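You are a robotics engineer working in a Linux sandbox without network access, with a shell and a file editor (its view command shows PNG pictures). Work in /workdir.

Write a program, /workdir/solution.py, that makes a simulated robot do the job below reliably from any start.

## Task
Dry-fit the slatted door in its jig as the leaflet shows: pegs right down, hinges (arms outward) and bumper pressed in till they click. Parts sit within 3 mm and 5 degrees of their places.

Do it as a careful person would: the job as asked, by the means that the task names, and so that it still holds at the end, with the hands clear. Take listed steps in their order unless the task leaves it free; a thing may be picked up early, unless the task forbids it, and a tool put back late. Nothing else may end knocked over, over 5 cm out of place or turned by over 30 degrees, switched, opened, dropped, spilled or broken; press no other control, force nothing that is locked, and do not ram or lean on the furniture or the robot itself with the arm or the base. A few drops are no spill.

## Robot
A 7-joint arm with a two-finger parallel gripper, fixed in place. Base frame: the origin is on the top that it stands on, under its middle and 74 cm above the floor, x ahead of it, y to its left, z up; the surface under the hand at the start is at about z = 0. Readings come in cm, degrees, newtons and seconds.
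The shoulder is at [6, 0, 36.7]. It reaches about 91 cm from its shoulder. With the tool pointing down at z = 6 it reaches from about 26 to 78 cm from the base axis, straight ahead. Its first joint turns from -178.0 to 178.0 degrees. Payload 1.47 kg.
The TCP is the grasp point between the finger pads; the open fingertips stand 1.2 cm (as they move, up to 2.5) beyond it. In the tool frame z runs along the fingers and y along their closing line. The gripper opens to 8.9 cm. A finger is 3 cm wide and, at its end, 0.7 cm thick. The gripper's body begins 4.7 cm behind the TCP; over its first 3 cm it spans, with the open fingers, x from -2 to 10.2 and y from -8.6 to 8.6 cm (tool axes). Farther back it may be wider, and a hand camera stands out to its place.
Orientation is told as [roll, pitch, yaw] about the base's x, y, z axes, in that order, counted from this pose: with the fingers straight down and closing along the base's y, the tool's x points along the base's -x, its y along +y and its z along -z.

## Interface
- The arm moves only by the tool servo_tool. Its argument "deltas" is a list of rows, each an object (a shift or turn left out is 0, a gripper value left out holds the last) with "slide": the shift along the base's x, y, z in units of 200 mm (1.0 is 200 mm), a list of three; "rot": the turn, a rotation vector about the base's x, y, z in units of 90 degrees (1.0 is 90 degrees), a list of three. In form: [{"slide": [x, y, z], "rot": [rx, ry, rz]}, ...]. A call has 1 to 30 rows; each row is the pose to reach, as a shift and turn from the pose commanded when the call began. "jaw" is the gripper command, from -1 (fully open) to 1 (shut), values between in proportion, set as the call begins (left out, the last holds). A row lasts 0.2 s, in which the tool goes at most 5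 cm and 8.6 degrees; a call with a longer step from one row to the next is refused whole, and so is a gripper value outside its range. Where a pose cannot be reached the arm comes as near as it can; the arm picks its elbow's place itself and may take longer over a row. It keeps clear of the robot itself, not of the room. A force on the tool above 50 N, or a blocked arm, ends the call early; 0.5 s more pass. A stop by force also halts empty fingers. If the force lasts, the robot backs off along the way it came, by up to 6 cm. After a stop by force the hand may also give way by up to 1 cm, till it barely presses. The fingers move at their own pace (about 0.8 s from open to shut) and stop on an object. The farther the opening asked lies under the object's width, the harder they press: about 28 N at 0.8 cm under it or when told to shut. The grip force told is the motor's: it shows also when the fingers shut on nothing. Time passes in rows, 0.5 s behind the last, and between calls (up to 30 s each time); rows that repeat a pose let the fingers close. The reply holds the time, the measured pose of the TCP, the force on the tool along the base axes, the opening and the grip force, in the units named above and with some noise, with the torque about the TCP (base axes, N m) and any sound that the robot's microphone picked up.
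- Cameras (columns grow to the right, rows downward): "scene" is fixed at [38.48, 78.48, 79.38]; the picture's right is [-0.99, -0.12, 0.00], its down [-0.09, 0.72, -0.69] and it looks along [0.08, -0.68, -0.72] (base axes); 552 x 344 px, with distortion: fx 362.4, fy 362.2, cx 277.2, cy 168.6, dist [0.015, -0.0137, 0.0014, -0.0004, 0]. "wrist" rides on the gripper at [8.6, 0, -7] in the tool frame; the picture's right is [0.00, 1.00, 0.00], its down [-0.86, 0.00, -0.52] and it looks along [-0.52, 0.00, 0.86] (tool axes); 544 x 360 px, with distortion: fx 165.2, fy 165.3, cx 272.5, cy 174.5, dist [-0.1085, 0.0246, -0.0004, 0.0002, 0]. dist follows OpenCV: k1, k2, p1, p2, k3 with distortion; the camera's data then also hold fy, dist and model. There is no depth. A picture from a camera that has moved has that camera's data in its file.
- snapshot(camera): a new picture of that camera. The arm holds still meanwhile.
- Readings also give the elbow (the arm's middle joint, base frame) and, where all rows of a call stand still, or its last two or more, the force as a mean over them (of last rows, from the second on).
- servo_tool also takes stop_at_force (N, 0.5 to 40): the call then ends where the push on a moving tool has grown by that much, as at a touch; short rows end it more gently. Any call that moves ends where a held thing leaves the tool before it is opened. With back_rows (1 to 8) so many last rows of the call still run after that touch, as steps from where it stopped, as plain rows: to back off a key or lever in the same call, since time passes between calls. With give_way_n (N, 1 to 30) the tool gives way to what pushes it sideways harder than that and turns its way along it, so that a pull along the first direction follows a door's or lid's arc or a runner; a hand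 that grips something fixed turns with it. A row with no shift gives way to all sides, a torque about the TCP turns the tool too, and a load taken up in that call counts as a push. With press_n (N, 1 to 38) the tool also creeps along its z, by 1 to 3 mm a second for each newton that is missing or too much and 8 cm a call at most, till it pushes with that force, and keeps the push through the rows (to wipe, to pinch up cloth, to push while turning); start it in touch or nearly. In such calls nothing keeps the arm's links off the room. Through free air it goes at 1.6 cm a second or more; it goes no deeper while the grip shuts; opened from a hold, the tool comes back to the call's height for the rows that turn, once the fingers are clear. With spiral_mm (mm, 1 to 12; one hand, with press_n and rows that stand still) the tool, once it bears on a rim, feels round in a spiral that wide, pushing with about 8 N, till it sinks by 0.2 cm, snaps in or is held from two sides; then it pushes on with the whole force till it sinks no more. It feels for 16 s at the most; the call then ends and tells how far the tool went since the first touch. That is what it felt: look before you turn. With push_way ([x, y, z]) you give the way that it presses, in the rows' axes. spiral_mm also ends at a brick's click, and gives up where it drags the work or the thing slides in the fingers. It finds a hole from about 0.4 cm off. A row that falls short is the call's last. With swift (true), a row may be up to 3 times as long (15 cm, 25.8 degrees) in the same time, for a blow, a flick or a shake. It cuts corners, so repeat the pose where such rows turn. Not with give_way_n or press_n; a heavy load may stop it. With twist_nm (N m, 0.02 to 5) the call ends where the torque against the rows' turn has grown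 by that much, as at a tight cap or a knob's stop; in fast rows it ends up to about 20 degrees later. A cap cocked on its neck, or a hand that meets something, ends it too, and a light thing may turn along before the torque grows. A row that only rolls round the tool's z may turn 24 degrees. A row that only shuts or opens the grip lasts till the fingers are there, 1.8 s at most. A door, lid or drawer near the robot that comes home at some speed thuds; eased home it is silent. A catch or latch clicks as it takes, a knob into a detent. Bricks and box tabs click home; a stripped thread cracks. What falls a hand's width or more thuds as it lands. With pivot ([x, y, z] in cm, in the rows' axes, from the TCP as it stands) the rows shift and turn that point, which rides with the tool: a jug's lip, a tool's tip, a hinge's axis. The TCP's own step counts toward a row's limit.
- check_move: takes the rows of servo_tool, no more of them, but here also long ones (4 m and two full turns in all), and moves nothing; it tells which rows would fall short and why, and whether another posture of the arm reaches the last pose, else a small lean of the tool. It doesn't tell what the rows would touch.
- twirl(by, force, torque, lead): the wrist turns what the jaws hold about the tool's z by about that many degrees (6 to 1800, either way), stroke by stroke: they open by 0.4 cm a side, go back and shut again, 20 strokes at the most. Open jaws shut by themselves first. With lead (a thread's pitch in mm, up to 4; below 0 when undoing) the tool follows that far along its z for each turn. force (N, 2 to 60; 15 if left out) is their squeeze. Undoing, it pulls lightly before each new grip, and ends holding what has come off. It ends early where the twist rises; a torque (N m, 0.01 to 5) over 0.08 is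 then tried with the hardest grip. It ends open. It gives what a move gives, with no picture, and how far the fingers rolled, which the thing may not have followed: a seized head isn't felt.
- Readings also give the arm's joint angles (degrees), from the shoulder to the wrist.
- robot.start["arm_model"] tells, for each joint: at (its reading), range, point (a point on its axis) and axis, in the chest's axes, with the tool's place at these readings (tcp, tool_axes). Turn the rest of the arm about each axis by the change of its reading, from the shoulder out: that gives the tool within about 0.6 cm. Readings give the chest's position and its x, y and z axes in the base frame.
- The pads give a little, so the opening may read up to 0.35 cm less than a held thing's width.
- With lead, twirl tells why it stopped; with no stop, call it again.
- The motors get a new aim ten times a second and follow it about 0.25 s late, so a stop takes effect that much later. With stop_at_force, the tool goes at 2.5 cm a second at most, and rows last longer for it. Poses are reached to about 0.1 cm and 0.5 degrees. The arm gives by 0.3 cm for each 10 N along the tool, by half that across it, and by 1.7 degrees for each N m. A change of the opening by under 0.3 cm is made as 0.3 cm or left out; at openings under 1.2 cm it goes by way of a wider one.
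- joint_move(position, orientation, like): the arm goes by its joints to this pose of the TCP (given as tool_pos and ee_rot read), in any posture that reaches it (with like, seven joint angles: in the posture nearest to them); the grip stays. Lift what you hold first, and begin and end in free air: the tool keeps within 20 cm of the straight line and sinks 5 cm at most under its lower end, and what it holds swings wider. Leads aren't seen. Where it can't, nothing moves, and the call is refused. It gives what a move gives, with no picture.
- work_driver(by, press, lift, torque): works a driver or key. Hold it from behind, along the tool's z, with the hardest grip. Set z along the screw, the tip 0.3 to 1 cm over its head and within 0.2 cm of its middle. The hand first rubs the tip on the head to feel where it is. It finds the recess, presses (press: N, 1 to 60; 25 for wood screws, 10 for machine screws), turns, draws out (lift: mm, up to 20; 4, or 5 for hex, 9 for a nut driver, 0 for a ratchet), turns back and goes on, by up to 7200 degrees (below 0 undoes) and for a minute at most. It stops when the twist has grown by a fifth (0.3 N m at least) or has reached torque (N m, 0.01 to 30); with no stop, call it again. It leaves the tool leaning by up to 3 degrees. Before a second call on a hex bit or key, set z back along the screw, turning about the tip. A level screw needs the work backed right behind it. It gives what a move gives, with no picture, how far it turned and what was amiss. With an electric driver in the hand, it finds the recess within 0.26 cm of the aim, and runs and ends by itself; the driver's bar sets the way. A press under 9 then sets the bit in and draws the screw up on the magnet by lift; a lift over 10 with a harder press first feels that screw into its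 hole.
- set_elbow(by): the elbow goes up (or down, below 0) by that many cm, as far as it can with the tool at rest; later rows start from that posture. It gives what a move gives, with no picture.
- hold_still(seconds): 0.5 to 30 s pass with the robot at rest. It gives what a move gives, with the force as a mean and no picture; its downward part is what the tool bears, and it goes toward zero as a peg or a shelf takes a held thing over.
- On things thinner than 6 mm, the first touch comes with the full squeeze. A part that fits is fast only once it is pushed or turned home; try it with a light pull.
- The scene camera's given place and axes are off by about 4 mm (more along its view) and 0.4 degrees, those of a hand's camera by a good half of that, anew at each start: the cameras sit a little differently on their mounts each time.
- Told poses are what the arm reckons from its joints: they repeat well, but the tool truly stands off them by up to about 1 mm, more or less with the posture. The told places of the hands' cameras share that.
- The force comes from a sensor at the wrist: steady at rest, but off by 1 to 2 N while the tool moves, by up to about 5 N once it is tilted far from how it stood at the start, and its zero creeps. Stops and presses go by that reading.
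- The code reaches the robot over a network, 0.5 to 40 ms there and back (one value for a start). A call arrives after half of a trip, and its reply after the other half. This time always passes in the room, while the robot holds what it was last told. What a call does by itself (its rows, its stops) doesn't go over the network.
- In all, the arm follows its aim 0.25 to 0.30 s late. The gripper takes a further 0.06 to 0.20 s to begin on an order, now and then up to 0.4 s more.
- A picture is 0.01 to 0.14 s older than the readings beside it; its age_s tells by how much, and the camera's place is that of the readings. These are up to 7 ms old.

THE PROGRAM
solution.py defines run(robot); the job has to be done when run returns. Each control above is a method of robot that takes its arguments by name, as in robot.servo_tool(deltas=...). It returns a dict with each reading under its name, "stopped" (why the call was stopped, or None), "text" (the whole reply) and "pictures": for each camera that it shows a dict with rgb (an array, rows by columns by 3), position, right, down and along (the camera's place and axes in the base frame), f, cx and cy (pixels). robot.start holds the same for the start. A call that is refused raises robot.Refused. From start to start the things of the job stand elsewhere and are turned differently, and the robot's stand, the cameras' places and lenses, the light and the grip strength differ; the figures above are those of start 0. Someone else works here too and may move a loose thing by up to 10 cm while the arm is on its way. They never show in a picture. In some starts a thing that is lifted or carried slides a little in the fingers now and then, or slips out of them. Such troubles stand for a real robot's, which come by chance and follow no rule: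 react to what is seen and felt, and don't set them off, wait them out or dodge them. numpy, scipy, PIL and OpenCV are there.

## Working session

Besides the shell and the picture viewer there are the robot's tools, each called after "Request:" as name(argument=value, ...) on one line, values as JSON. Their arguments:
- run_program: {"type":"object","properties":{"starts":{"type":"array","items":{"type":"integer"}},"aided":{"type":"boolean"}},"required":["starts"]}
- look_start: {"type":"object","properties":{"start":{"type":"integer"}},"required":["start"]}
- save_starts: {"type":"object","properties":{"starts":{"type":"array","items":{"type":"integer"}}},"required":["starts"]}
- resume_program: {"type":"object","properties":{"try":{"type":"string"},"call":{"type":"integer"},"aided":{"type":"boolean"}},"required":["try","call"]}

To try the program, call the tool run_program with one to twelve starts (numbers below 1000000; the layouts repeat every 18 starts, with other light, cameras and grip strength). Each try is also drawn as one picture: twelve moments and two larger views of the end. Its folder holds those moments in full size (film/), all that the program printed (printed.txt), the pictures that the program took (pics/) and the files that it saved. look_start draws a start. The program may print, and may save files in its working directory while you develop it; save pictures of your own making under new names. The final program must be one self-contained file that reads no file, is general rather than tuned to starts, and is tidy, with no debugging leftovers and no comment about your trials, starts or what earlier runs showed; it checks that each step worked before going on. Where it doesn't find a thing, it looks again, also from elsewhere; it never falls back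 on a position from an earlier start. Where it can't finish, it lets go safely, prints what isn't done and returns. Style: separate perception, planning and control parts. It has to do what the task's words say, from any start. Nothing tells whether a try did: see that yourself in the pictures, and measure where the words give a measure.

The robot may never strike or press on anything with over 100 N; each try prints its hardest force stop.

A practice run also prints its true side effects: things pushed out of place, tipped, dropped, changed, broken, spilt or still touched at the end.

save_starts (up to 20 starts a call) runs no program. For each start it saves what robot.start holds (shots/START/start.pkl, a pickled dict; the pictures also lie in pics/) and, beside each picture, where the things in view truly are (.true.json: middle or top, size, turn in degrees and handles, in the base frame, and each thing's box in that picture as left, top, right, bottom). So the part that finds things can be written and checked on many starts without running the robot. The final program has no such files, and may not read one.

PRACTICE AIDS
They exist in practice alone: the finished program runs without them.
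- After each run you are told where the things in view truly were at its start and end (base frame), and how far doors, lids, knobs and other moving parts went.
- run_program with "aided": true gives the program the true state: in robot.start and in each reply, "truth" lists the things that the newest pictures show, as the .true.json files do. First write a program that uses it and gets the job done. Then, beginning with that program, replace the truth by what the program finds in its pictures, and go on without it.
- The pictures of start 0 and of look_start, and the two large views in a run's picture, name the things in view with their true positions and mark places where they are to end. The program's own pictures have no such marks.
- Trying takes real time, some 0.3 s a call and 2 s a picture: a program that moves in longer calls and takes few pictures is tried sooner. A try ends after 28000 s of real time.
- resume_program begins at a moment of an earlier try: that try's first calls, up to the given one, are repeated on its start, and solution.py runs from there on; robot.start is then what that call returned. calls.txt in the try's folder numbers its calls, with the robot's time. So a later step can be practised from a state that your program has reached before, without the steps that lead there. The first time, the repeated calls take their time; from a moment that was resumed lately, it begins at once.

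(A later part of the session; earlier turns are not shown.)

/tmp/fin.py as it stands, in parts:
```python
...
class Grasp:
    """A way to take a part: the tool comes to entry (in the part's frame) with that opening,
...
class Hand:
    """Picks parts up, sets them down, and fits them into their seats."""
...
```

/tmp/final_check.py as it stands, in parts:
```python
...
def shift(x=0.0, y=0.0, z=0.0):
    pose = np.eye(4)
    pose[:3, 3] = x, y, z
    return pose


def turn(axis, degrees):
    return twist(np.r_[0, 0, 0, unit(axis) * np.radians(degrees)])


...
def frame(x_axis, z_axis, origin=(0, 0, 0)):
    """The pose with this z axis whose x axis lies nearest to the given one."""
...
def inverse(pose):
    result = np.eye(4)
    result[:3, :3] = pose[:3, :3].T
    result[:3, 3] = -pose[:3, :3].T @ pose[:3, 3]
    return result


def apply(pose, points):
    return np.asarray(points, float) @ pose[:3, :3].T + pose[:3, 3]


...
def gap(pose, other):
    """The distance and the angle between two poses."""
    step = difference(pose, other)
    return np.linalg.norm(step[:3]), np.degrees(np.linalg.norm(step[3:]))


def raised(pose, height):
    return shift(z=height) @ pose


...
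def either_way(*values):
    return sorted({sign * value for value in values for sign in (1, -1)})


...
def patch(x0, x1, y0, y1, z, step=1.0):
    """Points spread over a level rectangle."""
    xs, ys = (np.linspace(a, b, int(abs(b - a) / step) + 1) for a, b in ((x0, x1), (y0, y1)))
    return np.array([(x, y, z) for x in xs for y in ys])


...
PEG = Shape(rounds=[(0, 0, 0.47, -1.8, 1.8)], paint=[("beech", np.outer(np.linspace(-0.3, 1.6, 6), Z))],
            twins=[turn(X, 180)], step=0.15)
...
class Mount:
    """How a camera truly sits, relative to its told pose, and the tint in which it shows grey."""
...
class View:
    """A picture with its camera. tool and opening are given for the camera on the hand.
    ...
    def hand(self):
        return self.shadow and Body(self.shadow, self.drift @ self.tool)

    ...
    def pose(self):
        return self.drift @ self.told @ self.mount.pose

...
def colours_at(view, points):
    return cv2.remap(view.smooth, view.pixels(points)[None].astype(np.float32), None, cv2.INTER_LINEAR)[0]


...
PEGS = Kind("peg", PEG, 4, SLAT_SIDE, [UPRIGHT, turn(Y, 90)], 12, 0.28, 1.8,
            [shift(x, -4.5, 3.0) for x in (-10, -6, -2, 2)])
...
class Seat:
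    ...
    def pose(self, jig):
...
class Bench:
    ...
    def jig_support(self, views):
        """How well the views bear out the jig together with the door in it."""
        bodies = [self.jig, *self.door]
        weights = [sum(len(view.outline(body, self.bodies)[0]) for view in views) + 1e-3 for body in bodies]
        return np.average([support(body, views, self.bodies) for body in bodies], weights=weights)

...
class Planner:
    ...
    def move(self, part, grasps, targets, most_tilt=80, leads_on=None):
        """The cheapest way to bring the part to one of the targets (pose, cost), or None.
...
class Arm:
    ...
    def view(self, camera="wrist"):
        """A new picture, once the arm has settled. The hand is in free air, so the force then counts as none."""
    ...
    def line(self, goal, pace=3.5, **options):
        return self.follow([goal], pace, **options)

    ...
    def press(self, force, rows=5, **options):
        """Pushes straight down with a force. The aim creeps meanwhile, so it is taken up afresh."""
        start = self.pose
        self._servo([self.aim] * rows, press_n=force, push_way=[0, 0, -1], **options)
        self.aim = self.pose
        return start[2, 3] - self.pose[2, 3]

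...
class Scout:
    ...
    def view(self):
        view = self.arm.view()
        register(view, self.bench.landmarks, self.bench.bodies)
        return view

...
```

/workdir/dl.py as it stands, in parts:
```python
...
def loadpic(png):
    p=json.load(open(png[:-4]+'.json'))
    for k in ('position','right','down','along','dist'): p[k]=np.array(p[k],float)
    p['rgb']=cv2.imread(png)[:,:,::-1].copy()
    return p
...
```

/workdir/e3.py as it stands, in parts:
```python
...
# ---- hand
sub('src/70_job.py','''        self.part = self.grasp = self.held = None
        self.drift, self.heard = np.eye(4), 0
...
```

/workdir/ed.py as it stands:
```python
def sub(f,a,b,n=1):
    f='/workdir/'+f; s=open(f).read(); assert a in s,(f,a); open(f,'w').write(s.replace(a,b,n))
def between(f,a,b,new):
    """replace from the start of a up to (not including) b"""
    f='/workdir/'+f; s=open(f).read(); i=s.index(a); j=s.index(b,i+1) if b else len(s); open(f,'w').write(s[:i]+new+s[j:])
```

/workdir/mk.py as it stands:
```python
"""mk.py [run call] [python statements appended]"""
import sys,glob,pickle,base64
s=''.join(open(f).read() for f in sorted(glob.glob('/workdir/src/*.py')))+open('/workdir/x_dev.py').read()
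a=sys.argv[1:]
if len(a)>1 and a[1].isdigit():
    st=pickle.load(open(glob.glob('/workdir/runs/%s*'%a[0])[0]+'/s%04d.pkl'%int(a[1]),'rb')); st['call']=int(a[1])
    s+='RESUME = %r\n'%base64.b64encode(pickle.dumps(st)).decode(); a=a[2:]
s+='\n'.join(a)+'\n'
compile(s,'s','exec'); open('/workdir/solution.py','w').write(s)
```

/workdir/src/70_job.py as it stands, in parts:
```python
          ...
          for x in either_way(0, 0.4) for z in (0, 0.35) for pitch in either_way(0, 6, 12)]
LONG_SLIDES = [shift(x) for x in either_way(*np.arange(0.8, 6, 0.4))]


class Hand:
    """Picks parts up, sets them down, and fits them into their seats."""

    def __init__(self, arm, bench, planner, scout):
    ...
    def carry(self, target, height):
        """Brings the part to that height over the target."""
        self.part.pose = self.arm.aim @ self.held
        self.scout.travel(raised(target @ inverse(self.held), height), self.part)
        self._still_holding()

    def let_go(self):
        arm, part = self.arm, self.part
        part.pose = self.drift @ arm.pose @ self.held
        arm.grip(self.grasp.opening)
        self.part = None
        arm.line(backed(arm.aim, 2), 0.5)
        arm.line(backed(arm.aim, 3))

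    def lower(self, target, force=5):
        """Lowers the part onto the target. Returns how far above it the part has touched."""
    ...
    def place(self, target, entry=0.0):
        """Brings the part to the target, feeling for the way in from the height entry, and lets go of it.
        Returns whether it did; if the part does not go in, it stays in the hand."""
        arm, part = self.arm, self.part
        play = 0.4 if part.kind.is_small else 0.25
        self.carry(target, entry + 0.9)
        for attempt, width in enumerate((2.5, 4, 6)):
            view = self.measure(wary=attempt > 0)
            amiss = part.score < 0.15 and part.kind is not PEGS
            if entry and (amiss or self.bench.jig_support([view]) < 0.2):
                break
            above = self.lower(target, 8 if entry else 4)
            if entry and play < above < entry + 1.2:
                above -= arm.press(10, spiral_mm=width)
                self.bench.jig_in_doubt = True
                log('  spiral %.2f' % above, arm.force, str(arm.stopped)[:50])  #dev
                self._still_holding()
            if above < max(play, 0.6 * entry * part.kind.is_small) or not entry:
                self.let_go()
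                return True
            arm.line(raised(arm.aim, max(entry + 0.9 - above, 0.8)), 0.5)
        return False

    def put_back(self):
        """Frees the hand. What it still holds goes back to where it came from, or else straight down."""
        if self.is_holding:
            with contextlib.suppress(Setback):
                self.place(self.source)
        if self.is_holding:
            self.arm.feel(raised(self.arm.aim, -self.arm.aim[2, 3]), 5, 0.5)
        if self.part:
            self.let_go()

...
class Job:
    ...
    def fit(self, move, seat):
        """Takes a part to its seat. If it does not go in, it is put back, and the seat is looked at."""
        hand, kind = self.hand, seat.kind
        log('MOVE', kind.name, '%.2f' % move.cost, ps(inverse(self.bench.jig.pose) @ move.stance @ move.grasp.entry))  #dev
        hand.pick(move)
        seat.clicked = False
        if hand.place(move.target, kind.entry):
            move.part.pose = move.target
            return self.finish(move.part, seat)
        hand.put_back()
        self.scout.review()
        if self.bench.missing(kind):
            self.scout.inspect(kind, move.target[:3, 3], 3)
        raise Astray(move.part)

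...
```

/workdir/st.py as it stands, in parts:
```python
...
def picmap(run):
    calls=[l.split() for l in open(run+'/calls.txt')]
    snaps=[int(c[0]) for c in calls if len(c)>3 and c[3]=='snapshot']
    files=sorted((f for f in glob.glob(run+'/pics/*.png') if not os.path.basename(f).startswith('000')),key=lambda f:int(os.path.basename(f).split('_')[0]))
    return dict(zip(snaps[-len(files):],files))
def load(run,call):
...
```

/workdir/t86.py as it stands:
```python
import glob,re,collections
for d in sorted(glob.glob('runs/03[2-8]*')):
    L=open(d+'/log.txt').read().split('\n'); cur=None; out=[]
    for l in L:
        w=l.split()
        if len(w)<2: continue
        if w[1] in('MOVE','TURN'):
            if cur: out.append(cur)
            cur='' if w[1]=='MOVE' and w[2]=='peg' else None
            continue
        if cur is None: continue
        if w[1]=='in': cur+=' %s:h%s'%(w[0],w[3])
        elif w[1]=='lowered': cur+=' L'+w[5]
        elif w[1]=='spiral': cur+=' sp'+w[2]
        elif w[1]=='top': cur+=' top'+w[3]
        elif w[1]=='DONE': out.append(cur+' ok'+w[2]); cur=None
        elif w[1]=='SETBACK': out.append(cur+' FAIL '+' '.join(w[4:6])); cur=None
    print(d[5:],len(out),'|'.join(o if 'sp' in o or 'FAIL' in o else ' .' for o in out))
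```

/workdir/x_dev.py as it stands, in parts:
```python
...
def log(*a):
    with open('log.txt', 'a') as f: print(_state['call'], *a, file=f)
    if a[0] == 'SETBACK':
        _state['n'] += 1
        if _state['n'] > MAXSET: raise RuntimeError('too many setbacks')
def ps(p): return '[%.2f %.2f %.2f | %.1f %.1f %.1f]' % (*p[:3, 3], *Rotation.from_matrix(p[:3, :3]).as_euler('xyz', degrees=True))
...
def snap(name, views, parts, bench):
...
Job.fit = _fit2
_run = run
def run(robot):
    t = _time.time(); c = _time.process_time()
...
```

```bash
cd /workdir && sed -n 1,60p src/25_search.py && cat > t89.py <<'E'
from st import *
rows=pickle.load(open('/tmp/pegrows.pkl','rb'))
C=[]
for r in rows:
    b,V,F=load(r['run'],r['call']); v=V[0]
    seat=min(b.seats[4:8],key=lambda s:np.linalg.norm(s.pose(b.jig)[:3,3]-F[0].place))
    run=glob.glob('/workdir/runs/%s*'%r['run'])[0]
    C.append((r,picmap(run)[r['call']] if r['call'] in picmap(run) and np.array_equal(loadpic(picmap(run)[r['call']])['rgb'],v.rgb) else None,dict(rgb=v.rgb,right=v.told[:3,0],along=v.told[:3,2],position=v.told[:3,3],f=v.focal[0],fy=v.focal[1],cx=v.centre[0],cy=v.centre[1],dist=v.lens),v.mount.pose,v.mount.grey,v.tool,v.opening,v.drift,F[0].pose,seat.pose(b.jig)))
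pickle.dump(C,open('/tmp/pegs.pkl','wb')); print(len(C))
E
python3 t89.py
```

```text
# ======================================================================================
# Perception: searching a stretch of the bench for a shape
# ======================================================================================

UPRIGHT = np.eye(4)
FLAT = spread(1.5, 0.02, 0.03, 4)

# Log ratios red/green and blue/green against neutral grey, and their tolerance.
COLOURS = {"grey": (-0.01, 0.0, 0.07), "fibre": (0.17, -0.24, 0.09), "red": (0.62, -0.07, 0.25),
           "oak": (0.17, -0.28, 0.11), "walnut": (0.27, -0.19, 0.1), "green": (-0.14, -0.09, 0.07),
           "beech": (0.37, -0.52, 0.15), "steel": (0.04, -0.06, 0.11), "black": (0.01, -0.02, 0.15)}


def tint(rgb):
    return np.log((rgb[..., ::2] + 4) / (rgb[..., 1:2] + 4))


def likeness(view, rgb, colour):
    """How well these pixels match a colour, from 0 to 1."""
    *wanted, tolerance = COLOURS[colour]
    match = np.exp(-0.5 * ((tint(rgb) - view.mount.grey - wanted) ** 2).sum(-1) / tolerance ** 2)
    if colour == "black":
        match = match / (1 + (rgb.mean(-1) / max(70, 0.75 * view.brightness)) ** 6)
    return match


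def colours_at(view, points):
    return cv2.remap(view.smooth, view.pixels(points)[None].astype(np.float32), None, cv2.INTER_LINEAR)[0]


def colour_match(body, views, others=()):
    """How well the body's faces show their colours in the views, from 0 to 1."""
    shares = []
    for colour, points in body.shape.paint:
        points, found = apply(body.pose, points), []
        for view in views:
            seen = view.sees(points, [other for other in others if other is not body])
            if seen.any():
                found.append(likeness(view, colours_at(view, points[seen]), colour))
        if found:
            shares.append(np.concatenate(found).mean())
    return float(np.mean(shares)) if shares else 0.0


def stands_out(body, views, others=()):
    """How well colour alone tells the pixels inside a round body's outline from those around it, from 0 to 1."""
    shares, middle = [], apply(body.pose, body.shape.middle)
    for view in views:
        inside, window = np.zeros((2, *view.rgb.shape[:2]), np.uint8)
        for cylinder in body.shape.rounds:
            points = apply(body.pose, Solid(rounds=[cylinder]).skin(0.2))
            points = points[view.sees(points + 0.1 * unit(view.eye - points), others)]
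            if len(points):
                hull = cv2.convexHull(np.round(16 * view.pixels(points)).astype(np.int32))
                cv2.fillConvexPoly(inside, hull, 1, shift=4)
        size = 1.3 * body.shape.radius * view.focal[0] / np.linalg.norm(middle - view.eye)
        cv2.circle(window, np.round(view.pixels(middle)).astype(int).tolist(), int(size), 1, -1)
        window = window * view.clear() > 0
        rgb, labels = view.smooth[window], inside[window].astype(float)
        if 20 < labels.sum() < len(labels) - 20:Traceback (most recent call last):
  File "/workdir/t89.py", line 8, in <module>
    C.append((r,picmap(run)[r['call']] if r['call'] in picmap(run) and np.array_equal(loadpic(picmap(run)[r['call']])['rgb'],v.rgb) else None,dict(rgb=v.rgb,right=v.told[:3,0],along=v.told[:3,2],position=v.told[:3,3],f=v.focal[0],fy=v.focal[1],cx=v.centre[0],cy=v.centre[1],dist=v.lens),v.mount.pose,v.mount.grey,v.tool,v.opening,v.drift,F[0].pose,seat.pose(b.jig)))
                                                                                                                                                                                                                                                                                                                                ^^^^^^^^^
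AttributeError: 'View' object has no attribute 'opening'
```

```bash
cd /workdir && sed -i 's/v.tool,v.opening,v.drift/v.tool,0.95,v.drift/; s/picmap(run)\[r\[.call.\]\] if .* else None,dict/None,dict/' t89.py && python3 t89.py && cat > t90.py <<'E'
from st import *
def samples():
    for r,_,pic,mp,grey,tool,op,drift,pose,seat in pickle.load(open('/tmp/pegs.pkl','rb')):
        m=Mount(); m.pose,m.grey=mp,grey; v=View(pic,m,tool,op); v.drift=drift
        yield r,v,pose,seat
def gauge(view,pose,dbg=None):
    tool=view.hand.pose
    pose=frame(tool[:3,0],pose[:3,2]*np.sign(pose[2,2]),pose[:3,3])
    offsets=np.arange(-1,1.01,0.02); angles=np.radians(np.arange(-45,46,15))
    arc=np.c_[np.cos(angles),np.sin(angles),0*angles]
    def colours(end,radius):
        points=apply(pose,offsets[:,None,None]*X+end*(1.8*Z-radius*arc))
        return colours_at(view,points.reshape(-1,3)).reshape(len(offsets),-1,3).mean(1)
    wood=colours_at(view,apply(pose,[(0,y,-2.7) for y in (-1.2,1.2)])).mean(0)
    red=np.array([1,0,-wood[0]/wood[2]])
    ti,to=colours(-1,0.35-0.1),colours(-1,0.35+0.1)
    tip=(ti-to)@red/wood.mean()
    ui,uo=colours(1,0.35-0.1),colours(1,0.35+0.1)
    top=(uo-ui).mean(1)/wood.mean()
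    if dbg is not None: dbg+=[tip,top,wood]
    return offsets[tip.argmax()],tip.max(),offsets[top.argmax()],top.max()
if __name__=='__main__':
    out=[];P=[]
    for r,v,pose,seat in samples():
        if r['run'].endswith('129'): continue
        d=[]; g=gauge(v,pose,d)
        out.append((r['n']>0,g[0],'%s %d tip %.2f (%.2f) top %.2f (%.2f) sum %.2f L%.2f %s'%(r['run'][-3:],r['call'],*g,g[0]-g[2],r['low'][2],'MISS' if r['low'][2]>1.2 else ''),d))
    out.sort(key=lambda o:o[:2])
    for o in out: print(o[2])
    im=np.hstack([np.clip(np.array([o[3][k] for o in out])*s+60,0,255) for k,s in ((0,900),(1,400))])
    cv2.imwrite('v/a.png',cv2.resize(im.astype(np.uint8),None,fx=6,fy=8,interpolation=cv2.INTER_NEAREST))
E
python3 t90.py
```

```text
85
157 335 tip -0.34 (0.10) top -0.08 (0.51) sum -0.26 L0.00 
133 221 tip -0.30 (0.15) top -0.10 (0.41) sum -0.20 L0.01 
142 192 tip -0.28 (0.17) top -0.16 (0.22) sum -0.12 L1.83 MISS
136 263 tip -0.28 (0.10) top -0.18 (0.43) sum -0.10 L1.82 MISS
146 200 tip -0.28 (0.14) top -0.20 (0.61) sum -0.08 L1.82 MISS
128 269 tip -0.26 (0.17) top -0.14 (0.19) sum -0.12 L1.87 MISS
128 363 tip -0.26 (0.12) top -0.14 (0.18) sum -0.12 L0.62 
130 237 tip -0.26 (0.13) top -0.16 (0.48) sum -0.10 L0.04 
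130 264 tip -0.26 (0.12) top -0.12 (0.22) sum -0.14 L0.76 
138 307 tip -0.26 (0.13) top -0.14 (0.17) sum -0.12 L0.07 
133 152 tip -0.24 (0.17) top -0.14 (1.36) sum -0.10 L1.80 MISS
143 227 tip -0.24 (0.15) top -0.14 (0.60) sum -0.10 L0.03 
153 222 tip -0.24 (0.25) top -0.14 (0.23) sum -0.10 L1.88 MISS
133 194 tip -0.22 (0.10) top -0.14 (0.38) sum -0.08 L0.01 
141 266 tip -0.22 (0.09) top -0.12 (0.65) sum -0.10 L0.05 
156 166 tip -0.22 (0.13) top -0.08 (0.76) sum -0.14 L0.15 
160 271 tip -0.22 (0.09) top -0.06 (0.37) sum -0.16 L0.01 
142 254 tip -0.20 (0.12) top -0.08 (0.26) sum -0.12 L0.02 
141 224 tip -0.20 (0.15) top -0.16 (1.04) sum -0.04 L1.87 MISS
143 253 tip -0.20 (0.14) top -0.10 (0.32) sum -0.10 L0.03 
147 321 tip -0.20 (0.16) top -0.10 (0.10) sum -0.10 L0.02 
156 192 tip -0.20 (0.16) top -0.12 (1.28) sum -0.08 L1.86 MISS
147 295 tip -0.16 (0.16) top -0.14 (0.71) sum -0.02 L-0.11 
131 212 tip -0.14 (0.13) top -0.14 (0.60) sum 0.00 L1.68 MISS
131 249 tip -0.14 (0.15) top -0.08 (0.20) sum -0.06 L0.05 
142 227 tip -0.14 (0.09) top 0.02 (0.42) sum -0.16 L0.00 
156 270 tip -0.14 (0.14) top -0.06 (0.26) sum -0.08 L0.12 
128 305 tip -0.12 (0.12) top -0.06 (0.49) sum -0.06 L0.02 
138 270 tip -0.10 (0.12) top 0.04 (0.57) sum -0.14 L0.84 
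147 272 tip -0.10 (0.16) top -0.06 (0.47) sum -0.04 L0.05 
131 187 tip -0.08 (0.16) top 0.04 (0.22) sum -0.12 L0.09 
135 219 tip -0.04 (0.08) top 0.10 (0.51) sum -0.14 L0.01 
153 257 tip -0.04 (0.09) top -0.10 (0.48) sum 0.06 L0.05 
139 207 tip 0.00 (0.11) top 0.12 (0.67) sum -0.12 L1.87 MISS
135 184 tip 0.18 (0.13) top 0.10 (0.32) sum 0.08 L1.76 MISS
156 228 tip 0.26 (0.09) top 0.18 (0.80) sum 0.08 L1.94 MISS
138 221 tip 0.50 (0.13) top -0.14 (0.53) sum 0.64 L0.01 
157 205 tip 0.52 (0.14) top 0.14 (0.51) sum 0.38 L1.82 MISS
128 244 tip 0.56 (0.12) top 0.02 (0.63) sum 0.54 L-0.02 
139 250 tip 0.56 (0.17) top -0.12 (0.45) sum 0.68 L1.89 MISS
136 227 tip 0.56 (0.12) top -0.10 (0.24) sum 0.66 L1.73 MISS
141 293 tip 0.56 (0.09) top -0.10 (0.18) sum 0.66 L0.10 
143 164 tip 0.56 (0.10) top 0.12 (0.68) sum 0.44 L1.87 MISS
153 198 tip 0.56 (0.11) top 0.14 (0.60) sum 0.42 L0.10 
141 183 tip 0.58 (0.15) top -0.14 (0.69) sum 0.72 L1.85 MISS
157 181 tip 0.58 (0.16) top -0.10 (0.75) sum 0.68 L0.07 
131 164 tip 0.62 (0.17) top -0.10 (0.98) sum 0.72 L0.03 
135 160 tip 0.62 (0.10) top -0.02 (0.62) sum 0.64 L0.08 
143 201 tip 0.62 (0.15) top -0.02 (0.35) sum 0.64 L0.10 
146 151 tip 0.62 (0.12) top -0.12 (0.57) sum 0.74 L0.03 
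146 176 tip 0.62 (0.15) top -0.12 (0.23) sum 0.74 L0.04 
146 243 tip 0.62 (0.12) top -0.10 (0.27) sum 0.72 L0.00 
139 181 tip 0.64 (0.16) top -0.12 (0.85) sum 0.76 L0.05 
136 204 tip 0.64 (0.12) top -0.12 (0.64) sum 0.76 L0.04 
130 177 tip 0.66 (0.11) top 0.20 (0.51) sum 0.46 L1.83 MISS
138 246 tip 0.66 (0.15) top -0.14 (0.84) sum 0.80 L0.02 
160 213 tip 0.66 (0.16) top -0.14 (0.74) sum 0.80 L1.85 MISS
160 298 tip 0.66 (0.17) top -0.14 (0.23) sum 0.80 L0.00 
142 150 tip 0.68 (0.13) top 0.20 (0.66) sum 0.48 L1.83 MISS
130 213 tip 0.70 (0.14) top -0.16 (0.09) sum 0.86 L0.02 
133 126 tip 0.70 (0.15) top -0.14 (0.44) sum 0.84 L0.04 
136 307 tip 0.70 (0.16) top -0.12 (0.28) sum 0.82 L0.06 
153 284 tip 0.70 (0.13) top 0.10 (0.25) sum 0.60 L1.85 MISS
157 147 tip 0.70 (0.19) top 0.02 (0.19) sum 0.68 L0.77 
135 245 tip 0.72 (0.13) top -0.10 (0.39) sum 0.82 L1.78 MISS
147 166 tip 0.72 (0.13) top 0.18 (0.65) sum 0.54 L0.06 
139 146 tip 0.74 (0.21) top -0.20 (0.39) sum 0.94 L1.84 MISS
160 247 tip 0.78 (0.20) top 0.02 (0.35) sum 0.76 L0.06 
147 192 tip 1.00 (0.18) top -0.60 (0.20) sum 1.60 L2.47 MISS
136 269 tip -0.78 (0.12) top -0.20 (0.50) sum -0.58 L1.61 MISS
141 230 tip -0.56 (0.16) top 0.02 (0.95) sum -0.58 L0.79 
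133 158 tip -0.50 (0.17) top -0.26 (1.47) sum -0.24 L1.49 MISS
153 290 tip 0.06 (0.13) top -0.08 (0.09) sum 0.14 L1.74 MISS
157 211 tip 0.08 (0.19) top -0.32 (0.53) sum 0.40 L1.24 MISS
156 234 tip 0.10 (0.15) top -0.18 (1.05) sum 0.28 L1.64 MISS
147 199 tip 0.12 (0.20) top 0.74 (0.29) sum -0.62 L1.31 MISS
146 206 tip 0.14 (0.22) top -0.08 (0.69) sum 0.22 L1.60 MISS
141 189 tip 0.16 (0.37) top -0.02 (1.64) sum 0.18 L1.58 MISS
139 214 tip 0.32 (0.19) top -0.22 (0.84) sum 0.54 L1.41 MISS
157 217 tip 0.34 (0.15) top -0.12 (0.53) sum 0.46 L1.11 
142 156 tip 0.36 (0.16) top -0.18 (0.61) sum 0.54 L1.54 MISS
```

View /workdir/v/a.png

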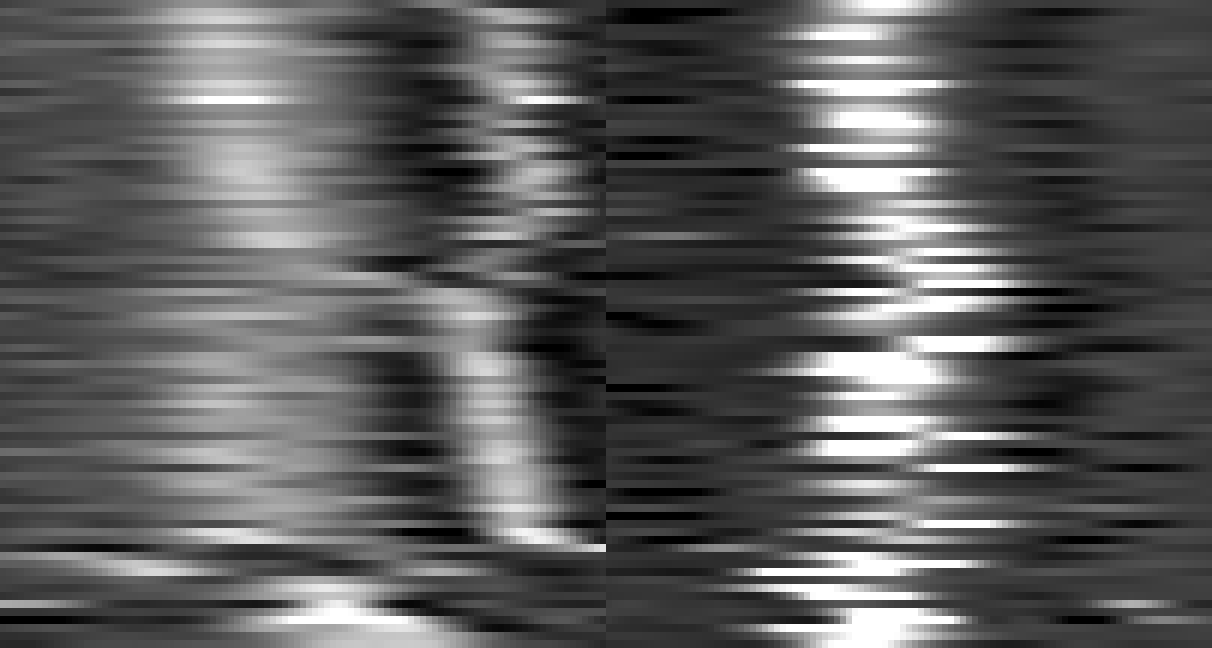

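```bash
cd /workdir && cat > t91.py <<'E'
from t90 import *
def gauge_peg(views, held):
    offsets, angles = np.arange(-1.6, 1.61, 0.02), np.radians(np.arange(-45, 46, 15))
    arc = -np.sign(held[0, 0]) * np.c_[np.cos(angles), np.sin(angles), 0 * angles]
    evidence = 0
    for view in views:
        inside, outside = (colours_at(view, apply(view.hand.pose @ held, (offsets[:, None, None] * X + 1.8 * Z + radius * arc).reshape(-1, 3))).reshape(len(offsets), -1).mean(1) for radius in (0.25, 0.45))
        rise = np.maximum(outside - inside, 0) / (inside + outside + 20)
        evidence = evidence + rise
    return offsets, evidence
def hole(view,seat):
    tool=view.hand.pose; P=frame(tool[:3,0],Z,seat[:3,3]); a=np.radians(np.arange(-90,91,15)); arc=np.c_[np.cos(a),np.sin(a),0*a]
    g=patch(-.4,.4,-.4,.4,0,.0199)
    f=lambda r: colours_at(view,apply(P,(g[:,None]+r*arc).reshape(-1,3))).reshape(len(g),-1).mean(1)
    s=f(.61)-f(.41); return g[s.argmax()][:2]
out=[]
for r,v,pose,seat in samples():
    if r['run'].endswith('129') or r['n']: continue
    held=inverse(v.hand.pose)@pose
    o,e=gauge_peg([v],held); sg=np.sign(held[0,0]); k=e.argmax()
    e2=np.where(abs(o-o[k])>0.35,e,0); h=hole(v,seat)
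    x=o[k]*sg
    out.append((x-h[0],'%s %d top %.2f (%.2f) 2nd %.2f (%.2f) hole %.2f %.2f  off %.2f %.2f  L%.2f %s'%(r['run'][-3:],r['call'],x,e[k],o[e2.argmax()]*sg,e2.max(),*h,*r['low'][:2],r['low'][2],'MISS' if r['low'][2]>1.2 else '')))
for o in sorted(out): print(o[1])
E
python3 t91.py
```

```text
153 222 top -1.58 (0.24) 2nd -0.12 (0.22) hole 0.06 0.00  off -0.01 -0.01  L1.88 MISS
141 293 top -1.60 (0.26) 2nd -0.08 (0.23) hole -0.04 0.00  off -0.04 0.08  L0.10 
130 213 top -1.54 (0.19) 2nd -0.12 (0.10) hole -0.04 -0.02  off -0.08 0.03  L0.02 
142 192 top -1.48 (0.27) 2nd -0.16 (0.25) hole 0.00 0.02  off 0.00 0.03  L1.83 MISS
147 321 top -1.34 (0.25) 2nd -0.10 (0.12) hole 0.04 0.02  off -0.03 0.07  L0.02 
128 269 top -0.10 (0.26) 2nd -1.40 (0.26) hole 0.02 -0.06  off -0.02 0.02  L1.87 MISS
131 249 top -0.06 (0.25) 2nd -1.48 (0.20) hole 0.06 0.04  off -0.04 0.03  L0.05 
135 245 top -0.08 (0.45) 2nd -1.60 (0.29) hole 0.04 0.04  off 0.00 -0.01  L1.78 MISS
136 307 top -0.10 (0.29) 2nd -1.58 (0.29) hole 0.02 0.04  off -0.04 -0.00  L0.06 
146 200 top -0.16 (0.44) 2nd 0.92 (0.02) hole -0.06 0.00  off -0.01 0.09  L1.82 MISS
139 146 top -0.12 (0.42) 2nd 0.82 (0.08) hole -0.02 0.00  off -0.01 -0.08  L1.84 MISS
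131 212 top -0.08 (0.38) 2nd -1.60 (0.01) hole 0.02 0.00  off -0.09 -0.04  L1.68 MISS
136 263 top -0.12 (0.43) 2nd 0.70 (0.02) hole -0.04 0.00  off -0.03 0.05  L1.82 MISS
143 227 top -0.08 (0.40) 2nd 0.52 (0.04) hole 0.00 0.04  off -0.03 0.05  L0.03 
146 176 top -0.10 (0.26) 2nd -1.50 (0.24) hole -0.02 -0.02  off -0.03 0.00  L0.04 
160 298 top -0.10 (0.26) 2nd -1.60 (0.26) hole -0.02 0.00  off -0.04 0.05  L0.00 
138 307 top -0.12 (0.17) 2nd -1.60 (0.13) hole -0.06 0.02  off -0.05 0.02  L0.07 
133 126 top -0.10 (0.32) 2nd 1.26 (0.03) hole -0.04 -0.02  off -0.06 -0.01  L0.04 
147 295 top -0.10 (0.51) 2nd 0.76 (0.01) hole -0.04 0.02  off -0.00 0.02  L-0.11 
141 224 top -0.06 (0.62) 2nd 0.44 (0.12) hole 0.00 -0.04  off 0.04 -0.04  L1.87 MISS
130 237 top -0.10 (0.33) 2nd 0.88 (0.03) hole -0.06 0.06  off -0.08 0.08  L0.04 
160 213 top -0.08 (0.56) 2nd 0.76 (0.03) hole -0.04 0.02  off 0.04 0.05  L1.85 MISS
153 257 top -0.08 (0.49) 2nd 0.94 (0.03) hole -0.06 0.02  off -0.09 0.00  L0.05 
136 227 top -0.06 (0.31) 2nd -1.52 (0.25) hole -0.04 -0.04  off -0.06 0.08  L1.73 MISS
141 183 top -0.06 (0.63) 2nd 0.82 (0.03) hole -0.04 0.02  off -0.07 0.05  L1.85 MISS
156 270 top -0.00 (0.45) 2nd -1.50 (0.29) hole 0.02 -0.02  off -0.04 0.02  L0.12 
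128 363 top -0.10 (0.24) 2nd -1.54 (0.22) hole -0.10 0.06  off -0.03 0.03  L0.62 
141 266 top -0.06 (0.47) 2nd 0.78 (0.03) hole -0.06 0.02  off -0.08 0.06  L0.05 
143 253 top -0.08 (0.40) 2nd -1.60 (0.26) hole -0.08 0.02  off 0.03 0.03  L0.03 
146 151 top -0.08 (0.40) 2nd 0.80 (0.02) hole -0.08 0.00  off -0.04 0.04  L0.03 
146 243 top -0.06 (0.30) 2nd -1.60 (0.25) hole -0.06 -0.02  off -0.02 0.07  L0.00 
139 250 top -0.04 (0.47) 2nd 1.04 (0.05) hole -0.04 -0.16  off 0.03 0.04  L1.89 MISS
142 254 top -0.04 (0.32) 2nd -1.60 (0.24) hole -0.04 -0.02  off -0.04 -0.01  L0.02 
136 204 top -0.04 (0.51) 2nd 1.04 (0.04) hole -0.06 -0.02  off -0.04 0.04  L0.04 
131 164 top -0.00 (0.53) 2nd -0.36 (0.09) hole -0.02 0.06  off -0.04 -0.02  L0.03 
160 247 top 0.04 (0.43) 2nd -1.48 (0.30) hole 0.02 -0.02  off -0.02 0.03  L0.06 
133 152 top -0.02 (0.64) 2nd 1.04 (0.09) hole -0.04 0.08  off 0.05 -0.01  L1.80 MISS
156 192 top -0.02 (0.67) 2nd 0.52 (0.09) hole -0.04 -0.02  off 0.04 -0.06  L1.86 MISS
130 264 top -0.08 (0.31) 2nd -1.48 (0.22) hole -0.12 0.04  off 0.01 0.01  L0.76 
138 221 top -0.10 (0.44) 2nd 0.74 (0.00) hole -0.14 -0.04  off -0.01 0.01  L0.01 
133 194 top -0.06 (0.38) 2nd 1.08 (0.04) hole -0.10 0.02  off -0.04 0.07  L0.01 
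133 221 top -0.02 (0.44) 2nd -1.52 (0.25) hole -0.06 -0.04  off -0.04 0.04  L0.01 
138 246 top -0.06 (0.46) 2nd 0.58 (0.06) hole -0.10 0.06  off 0.02 0.00  L0.02 
147 272 top -0.02 (0.50) 2nd -0.76 (0.08) hole -0.06 -0.10  off -0.06 -0.01  L0.05 
139 181 top -0.02 (0.56) 2nd 0.70 (0.03) hole -0.08 -0.06  off -0.01 0.01  L0.05 
128 305 top -0.00 (0.36) 2nd -0.36 (0.01) hole -0.08 0.00  off 0.07 -0.02  L0.02 
143 201 top 0.02 (0.47) 2nd -1.50 (0.32) hole -0.06 0.00  off -0.04 0.02  L0.10 
160 271 top -0.00 (0.38) 2nd 0.82 (0.02) hole -0.08 0.02  off -0.01 0.08  L0.01 
156 166 top -0.02 (0.57) 2nd -1.52 (0.06) hole -0.12 0.00  off -0.08 0.03  L0.15 
157 335 top -0.02 (0.36) 2nd 0.86 (0.04) hole -0.12 0.04  off -0.01 -0.04  L0.00 
135 160 top 0.06 (0.53) 2nd 0.90 (0.02) hole -0.06 0.04  off -0.03 0.03  L0.08 
131 187 top 0.10 (0.45) 2nd 1.02 (0.09) hole -0.04 -0.04  off -0.01 -0.02  L0.09 
138 270 top 0.14 (0.44) 2nd -0.22 (0.00) hole 0.00 0.00  off 0.06 0.01  L0.84 
157 181 top -0.00 (0.47) 2nd 0.66 (0.08) hole -0.16 -0.04  off -0.05 0.03  L0.07 
142 227 top 0.08 (0.40) 2nd 1.10 (0.01) hole -0.08 0.02  off 0.03 0.06  L0.00 
153 284 top 0.12 (0.36) 2nd -1.60 (0.25) hole -0.06 0.02  off -0.07 0.06  L1.85 MISS
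135 184 top 0.18 (0.39) 2nd -1.60 (0.30) hole 0.00 -0.04  off -0.01 0.05  L1.76 MISS
135 219 top 0.18 (0.47) 2nd 0.94 (0.04) hole -0.02 0.02  off 0.06 -0.00  L0.01 
147 166 top 0.20 (0.46) 2nd 0.56 (0.02) hole -0.02 -0.02  off 0.04 -0.02  L0.06 
128 244 top 0.14 (0.54) 2nd -0.22 (0.06) hole -0.14 0.00  off 0.01 0.01  L-0.02 
153 198 top 0.20 (0.45) 2nd 1.12 (0.03) hole -0.08 -0.02  off 0.02 0.04  L0.10 
142 150 top 0.24 (0.50) 2nd 1.14 (0.02) hole -0.06 0.00  off -0.04 0.05  L1.83 MISS
157 205 top 0.20 (0.37) 2nd -0.16 (0.02) hole -0.10 0.00  off -0.02 0.06  L1.82 MISS
139 207 top 0.18 (0.56) 2nd 1.12 (0.05) hole -0.14 -0.04  off -0.02 0.07  L1.87 MISS
143 164 top 0.22 (0.50) 2nd 1.00 (0.03) hole -0.12 0.00  off -0.02 -0.00  L1.87 MISS
130 177 top 0.24 (0.39) 2nd 1.12 (0.01) hole -0.10 0.00  off -0.04 -0.01  L1.83 MISS
156 228 top 0.24 (0.60) 2nd 1.02 (0.04) hole -0.16 -0.02  off 0.01 0.08  L1.94 MISS
157 147 top 0.68 (0.20) 2nd 0.02 (0.16) hole -0.02 -0.02  off -0.03 -0.04  L0.77 
147 192 top 1.42 (0.30) 2nd -0.60 (0.10) hole 0.36 -0.06  off -0.47 -0.16  L2.47 MISS
```

```bash
cd /workdir && cp -r src src_038 && tail -45 src/25_search.py | head -5; cat >> src/25_search.py <<'E'
def gauge_peg(views, held):
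    """How far a peg that is held by its top end sits off its pose in the hand, along the pads.
    The hand shades the top, so its far rim shows as a rise in brightness."""
    offsets, angles = np.arange(-1.5, 1.51, 0.02), np.radians(np.arange(-45, 46, 15))
    tops = offsets[:, None, None] * X + PEG.high[2] * Z
    rim = -np.sign(held[0, 0]) * np.c_[np.cos(angles), np.sin(angles), 0 * angles]
    inside, outside = (np.mean([colours_at(view, apply(view.hand.pose @ held, tops + radius * rim).reshape(-1, 3))
                                .reshape(len(offsets), -1) for view in views], axis=(0, 2)) for radius in (0.25, 0.45))
    rise = outside - inside
    peaks = (rise >= np.roll(rise, 1)) & (rise >= np.roll(rise, -1))
    return offsets[np.argmax(peaks * rise / (inside + outside + 20) / (1 + (offsets / 0.5) ** 2))]


E
tail -32 src/25_search.py | head -24; cat dv.py | head -12; cat > t91.py <<'E'
from t90 import *
out=[]
for r,v,pose,seat in samples():
    if r['run'].endswith('129'): continue
    held=inverse(v.hand.pose)@pose
    x=gauge_peg([v],held)*np.sign(held[0,0])
    out.append((r['n']>0,x,'%s:%.2f%s'%(r['run'][-3:],x,'M' if r['low'][2]>1.2 else '')))
print(' '.join(o[2] for o in sorted(out)))
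E
python3 t91.py
```

```text
            places = cv2.dilate((heights == height).astype(np.uint8), np.ones((2 * int(slack / self.cell) + 1,) * 2))
            left, top, across, down = cv2.boundingRect(places)
            window = left + self.border, top + self.border, across, down
            yield height, window, places[top:top + down, left:left + across]

                    found.append((score[j, i], self.origin @ place @ pose))
        best = []
        for score, pose in sorted(found, key=lambda entry: -entry[0])[:200 * count]:
            if len(best) < count and all(apart(pose, other) for _, other in best):
                best.append((score, pose))
        return best


def find_fixture(shape, views, origin, limits, spins, cell=0.25, others=()):
    """The likeliest pose of a flat shape that stands on the table, as a body; None if there is no sign of it.
    The others may hide some of it."""
    chart = Chart(views, [view.clear(others) for view in views], origin, limits, cell, shape.radius)
    found = chart.search(shape, [UPRIGHT], spins, 8 if others else 4, lambda a, b: shape.apart(a, b) > 3 * cell)
    bodies = [Body(shape, pose) for _, pose in found]
    for body in bodies:
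        fit(body, views, FLAT, (5, 3, 2), others)
    return max(bodies, key=lambda body: support(body, views, others) * colour_match(body, views, others), default=None)


def gauge_peg(views, held):
    """How far a peg that is held by its top end sits off its pose in the hand, along the pads.
    The hand shades the top, so its far rim shows as a rise in brightness."""
    offsets, angles = np.arange(-1.5, 1.51, 0.02), np.radians(np.arange(-45, 46, 15))
    tops = offsets[:, None, None] * X + PEG.high[2] * Z
import glob,json,os,pickle,time,sys
import dl
from dl import save,loadpic
_src=''.join(open(f).read() for f in sorted(glob.glob('/workdir/src/*.py')))
exec(compile(_src,'src','exec'))
_s,_c=np.sin(np.radians(31.1)),np.cos(np.radians(31.1))
CAM0=frame((0,1,0),(-_s,0,_c),(8.6,0,-7))
def mkview(f,mount,opening=8.9):
    p=loadpic(f)
    if 'scene' in f: return View(p,mount)
    told=frame(p['right'],p['along'],p['position'])
    return View(p,mount,told@inverse(CAM0),opening)
147:-0.60M 146:-0.20M 139:-0.20M 136:-0.18M 130:-0.16 130:-0.16 142:-0.16M 141:-0.16M 128:-0.14 128:-0.14M 133:-0.14 133:-0.14 138:-0.14 138:-0.14 138:-0.14 141:-0.14M 143:-0.14 147:-0.14 153:-0.14M 160:-0.14 160:-0.14M 131:-0.14M 133:-0.14M 130:-0.12 136:-0.12 136:-0.12 139:-0.12 139:-0.12M 141:-0.12 146:-0.12 146:-0.12 156:-0.12M 131:-0.10 133:-0.10 135:-0.10M 136:-0.10M 141:-0.10 143:-0.10 146:-0.10 147:-0.10 153:-0.10 157:-0.10 131:-0.08 142:-0.08 156:-0.08 157:-0.08 128:-0.06 147:-0.06 156:-0.06 160:-0.06 135:-0.02 143:-0.02 128:0.02 142:0.02 160:0.02 157:0.02 131:0.04 138:0.04 135:0.10 135:0.10M 153:0.10M 139:0.12M 143:0.12M 153:0.14 157:0.14M 147:0.18 156:0.18M 130:0.20M 142:0.20M 157:-0.32M 133:-0.26M 139:-0.22M 136:-0.20M 142:-0.18M 156:-0.18M 157:-0.12 146:-0.08M 153:-0.08M 141:-0.02M 141:0.02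 147:0.74M
```

```bash
cd /workdir && python3 - <<'E'
from ed import *
f='src/70_job.py'
sub(f,'''LONG_SLIDES = [shift(x) for x in either_way(*np.arange(0.8, 6, 0.4))]
''','''LONG_SLIDES = [shift(x) for x in either_way(*np.arange(0.8, 6, 0.4))]

# The trials by which a peg's foot finds its hole: its slant between the pads, and a step across them.
PEG_TRIALS = [(0, 0), (0, 0), (2, 0.04), (-2, -0.04), (0, 0.12), (0, -0.12), (2.5, -0.06), (-2.5, 0.06),
              *((slant * side, 0) for slant in (5, 7.5, 10, 12.5, 15) for side in (1, -1))]
''')
sub(f,'''            amiss = part.score < 0.15 and part.kind is not PEGS
            if entry and (amiss or self.bench.jig_support([view]) < 0.2):
''','''            if entry and (part.score < 0.15 or self.bench.jig_support([view]) < 0.2):
''')
sub(f,'''    def put_back(self):
''','''    def plug(self, target):
        """Does for a peg what place does for the other parts. Its foot hardly shows in a picture, and it slides in
        the fingers if it is rubbed on the rail, so its top is looked at, and the rest is found by light touches."""
        arm, gripped, top, views = self.arm, self.held, PEG.high[2], []
        self.carry(target, PEGS.entry + 0.9)
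        for slant, aside in PEG_TRIALS:
            views = [self.scout.view(), *views[:1]]
            if self.bench.jig_support(views[:1]) < 0.2:
                break
            self.drift = views[0].drift
            self.held = gripped @ shift(gauge_peg(views, gripped), aside, top) @ turn(Y, slant) @ shift(z=-top)
            self.part.pose = self.drift @ arm.pose @ self.held  #dev
            log('in hand 0.00', ps(inverse(gripped) @ self.held), 'drift %.2f %.2f' % gap(self.drift @ arm.pose, arm.pose))  #dev
            snap('held', views[:1], [self.part], self.bench)  #dev
            above = self.lower(target, 8)
            if above < PEGS.entry - 0.65:
                if above > 0.4:
                    above -= arm.press(10, spiral_mm=2.5)  #dev
                    log('  spiral %.2f' % above, arm.force, str(arm.stopped)[:50])  #dev
                    self.bench.jig_in_doubt = True
                self.let_go()
                return True
            if abs(above - PEGS.entry) > 0.2:
                gripped = gripped @ shift(z=PEGS.entry - above)
            arm.line(raised(arm.aim, max(PEGS.entry - above, 0) + 0.9), 0.5)
        self.held = gripped @ shift(gauge_peg(views, gripped))
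        return False

    def put_back(self):
''')
sub(f,'''        if hand.place(move.target, kind.entry):
''','''        if hand.plug(move.target) if kind is PEGS else hand.place(move.target, kind.entry):
''')
E
sed -i "s/w\[2\]=='peg'/w[2]==sys.argv[1]/; s/^import glob/import sys,glob/; s/03\[2-8\]/0[3-9][0-9]/" t86.py; python3 t86.py hinge | grep 'sp\|FAIL' | cut -c1-250; echo; python3 t86.py bumper | grep 'sp\|FAIL'| cut -c1-250
```

```text
Traceback (most recent call last):
  File "/workdir/t86.py", line 3, in <module>
    L=open(d+'/log.txt').read().split('\n'); cur=None; out=[]
      ~~~~^^^^^^^^^^^^^^
FileNotFoundError: [Errno 2] No such file or directory: 'runs/030_start113/log.txt'
Traceback (most recent call last):
  File "/workdir/t86.py", line 3, in <module>
    L=open(d+'/log.txt').read().split('\n'); cur=None; out=[]
      ~~~~^^^^^^^^^^^^^^
FileNotFoundError: [Errno 2] No such file or directory: 'runs/030_start113/log.txt'
```

```bash
cd /workdir && python3 - <<'E'
from ed import *
f='src/70_job.py'
sub(f,'''                    above -= arm.press(10, spiral_mm=2.5)  #dev
                    log('  spiral %.2f' % above, arm.force, str(arm.stopped)[:50])  #dev
''','''                    arm.press(10, spiral_mm=2.5)
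                    log('  spiral %.2f' % (self.drift @ arm.pose @ self.held - target)[2, 3], arm.force, str(arm.stopped)[:50])  #dev
''')
E
sed -i "s#runs/0\[3-9\]\[0-9\]\*')#runs/0[3-9][0-9]*/log.txt')#; s#L=open(d+'/log.txt')#d=d[:-8]; L=open(d+'/log.txt')#" t86.py; python3 t86.py hinge | grep 'sp\|FAIL' | cut -c1-250; echo; python3 t86.py bumper | grep 'sp\|FAIL'| cut -c1-250; echo; for k in rail slat; do python3 t86.py $k | grep 'sp.*sp\|FAIL'| cut -c1-250; done
```

```text
030_start116 3  .| 342:h0.59 L0.19 top0.28 FAIL is not| .
030_start121 5  .| FAIL is not| .| FAIL slipped out| .
035_start128 4  .| 539:h0.58 L0.22 top0.26 FAIL is not| FAIL slipped out| .
035_start130 5  FAIL stile slipped| .| FAIL slipped out| .| .
036_start135 4  FAIL stile is| .| .| .
036_start136 4  FAIL stile is| 81:h0.84 L0.40 sp-0.13 ok0| .| .
036_start138 4  56:h0.83 L0.52 sp-0.03 ok0| .| 529:h0.18 L2.29 535:h0.19 L2.38 540:h0.12 543:h0.14 L1.00 FAIL is not| 621:h0.54 L1.15 sp0.45 top0.23 ok14
036_start141 4  .| FAIL slipped out| .| .
036_start143 3  54:h0.85 L0.50 sp0.03 ok0| 378:h0.59 L0.84 sp0.13 top0.13 ok13| .
038_start153 4  FAIL stile slipped| .| .| .
038_start156 3  56:h0.84 L0.53 sp0.08 ok0| .| .
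038_start157 1  53:h0.83 L0.32 sp-0.16 ok0
038_start160 4  FAIL stile slipped| .| 495:h0.55 L0.42 sp0.40 top0.14 ok13| 655:h0.56 L1.24 sp0.43 top0.21 ok14

030_start121 2  51:h0.85 L0.36 sp-0.13 ok1| FAIL is not
030_start124 4  FAIL stile slipped| FAIL stile is| .| .
035_start131 2  75:h0.85 L0.30 sp-0.04 ok1| .
035_start139 2  70:h0.84 L0.53 sp-0.12 ok1| .
036_start136 2  112:h0.76 L0.53 sp-0.00 ok1| .
036_start138 3  FAIL stile is| 115:h0.75 L0.42 sp-0.06 ok1| .
038_start153 4  FAIL stile is| FAIL stile slipped| .| .
038_start156 2  87:h0.83 L0.42 sp-0.12 ok1| .
038_start160 4  FAIL stile slipped| 108:h0.80 L0.40 sp-0.07 ok1| FAIL slipped out| .

030_start114 2  67:h0.56 L0.28 sp0.05 ok2| 100:h0.90 L0.85 sp0.26 105:h0.69 L0.20 ok3
030_start121 4  74:h0.87 L0.62 sp-0.04 ok2| FAIL slipped out| FAIL slipped out| 127:h0.88 L0.26 sp-0.12 ok3
030_start124 3  92:h0.89 L0.61 sp0.01 ok2| FAIL slipped out| .
035_start128 3  89:h0.84 L0.95 sp-0.04 ok2| FAIL slipped out| 168:h0.85 L0.39 sp0.00 ok3
035_start130 2  107:h0.89 L0.48 sp-0.07 ok2| 148:h0.89 L0.33 sp-0.04 ok3
035_start131 2  105:h0.85 L0.56 sp0.00 ok2| 135:h0.90 L0.32 sp-0.10 ok3
036_start138 3  FAIL is not| 158:h0.73 L0.90 sp0.14 ok2| .
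036_start141 4  88:h0.90 L0.99 sp0.07 ok2| FAIL slipped out| FAIL slipped out| .
038_start157 3  .| FAIL is not| .
038_start160 2  136:h0.88 L0.57 sp0.42 142:h0.86 L1.02 sp-0.13 ok2| 184:h0.88 L0.29 sp-0.09 ok3
030_start114 5  .| 263:h0.61 L0.71 sp0.10 ok9| 285:h0.60 L1.23 sp0.11 ok10| 308:h0.52 L0.67 sp-0.05 ok11| 345:h0.48 L1.29 sp0.66 350:h0.60 L-0.29 ok12
030_start116 5  .| 245:h0.59 L1.25 sp0.07 ok9| .| 281:h0.56 L1.25 sp0.08 ok11| 319:h0.51 L1.25 sp0.12 ok12
030_start121 5  325:h0.63 L1.15 sp0.04 ok8| 347:h0.73 L0.39 sp-0.28 ok9| .| .| .
035_start128 5  401:h0.58 L0.56 sp-0.06 ok8| 429:h0.63 L1.07 sp-0.06 ok9| 458:h0.48 L1.21 sp0.07 ok10| .| 506:h0.43 L1.14 sp0.00 ok12
035_start130 6  299:h0.55 L0.44 sp0.32 305:h0.72 L1.45 sp0.85 312:h0.71 L0.98 sp0.40 319:h0.74 L-0.05 FAIL is not| .| .| .| 410:h0.53 L1.23 sp0.23 ok11| 440:h0.57 L0.54 sp-0.18 ok12
035_start131 6  FAIL slipped out| 295:h0.65 L1.13 sp0.44 301:h0.52 L0.99 sp-0.07 ok9| .| FAIL slipped out| 368:h0.64 L1.27 sp0.09 ok11| .
035_start133 5  .| .| 279:h0.60 L0.57 sp-0.05 ok10| .| 327:h0.58 L1.17 sp0.01 ok12
035_start139 5  288:h0.63 L0.32 sp-0.10 ok8| 316:h0.68 L0.62 sp-0.02 ok9| .| .| .
036_start135 5  280:h0.66 L1.06 sp0.04 ok8| .| 326:h0.58 L1.24 sp0.65 332:h0.70 L-0.23 ok10| 360:h0.67 L0.79 sp-0.41 ok11| 416:h0.58 L0.62 sp-0.06 ok12
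036_start136 5  331:h0.63 L1.16 sp0.03 ok8| 361:h0.68 L1.13 sp0.02 ok9| 391:h0.56 L1.18 sp0.03 ok10| 421:h0.62 L1.11 sp-0.03 ok11| .
036_start141 6  .| .| FAIL slipped out| .| .| 409:h0.77 L1.12 sp0.01 ok12
036_start143 6  .| .| .| .| FAIL is not| .
038_start153 6  .| .| 361:h0.68 L1.09 sp-0.00 ok10| 389:h0.62 L0.54 sp-0.10 ok11| FAIL slipped out| 436:h0.66 L1.14 sp-0.06 ok12
```

```bash
cd /workdir && python3 - <<'E'
from ed import *
sub('x_dev.py','''_run = run
''','''ASKEW = []
_pick = Hand.pick
def _pick2(self, move):
    if move.part.kind is PEGS and ASKEW:
        x, z, p = ASKEW.pop(0); g = move.grasp; sg = np.random.default_rng(_state['call']).choice([-1, 1], 2)
        move.grasp = Grasp(shift(sg[0] * x, 0, z + 1.1) @ turn(Y, sg[1] * p) @ shift(z=-1.1) @ g.entry, g.opening, g.held, g.width, g.cost)
        log('ASKEW', sg[0] * x, z, sg[1] * p)
    return _pick(self, move)
Hand.pick = _pick2
_run = run
''')
E
python3 mk.py 'MAXSET=8' 'SKIP=range(8,16)' 'ASKEW=[(0,0,0),(0.5,0.45,0),(0,0,0),(0.2,0.2,7)]' && python3 fin.py /tmp/f.py
```

```text
undefined set() 2448 lines
```

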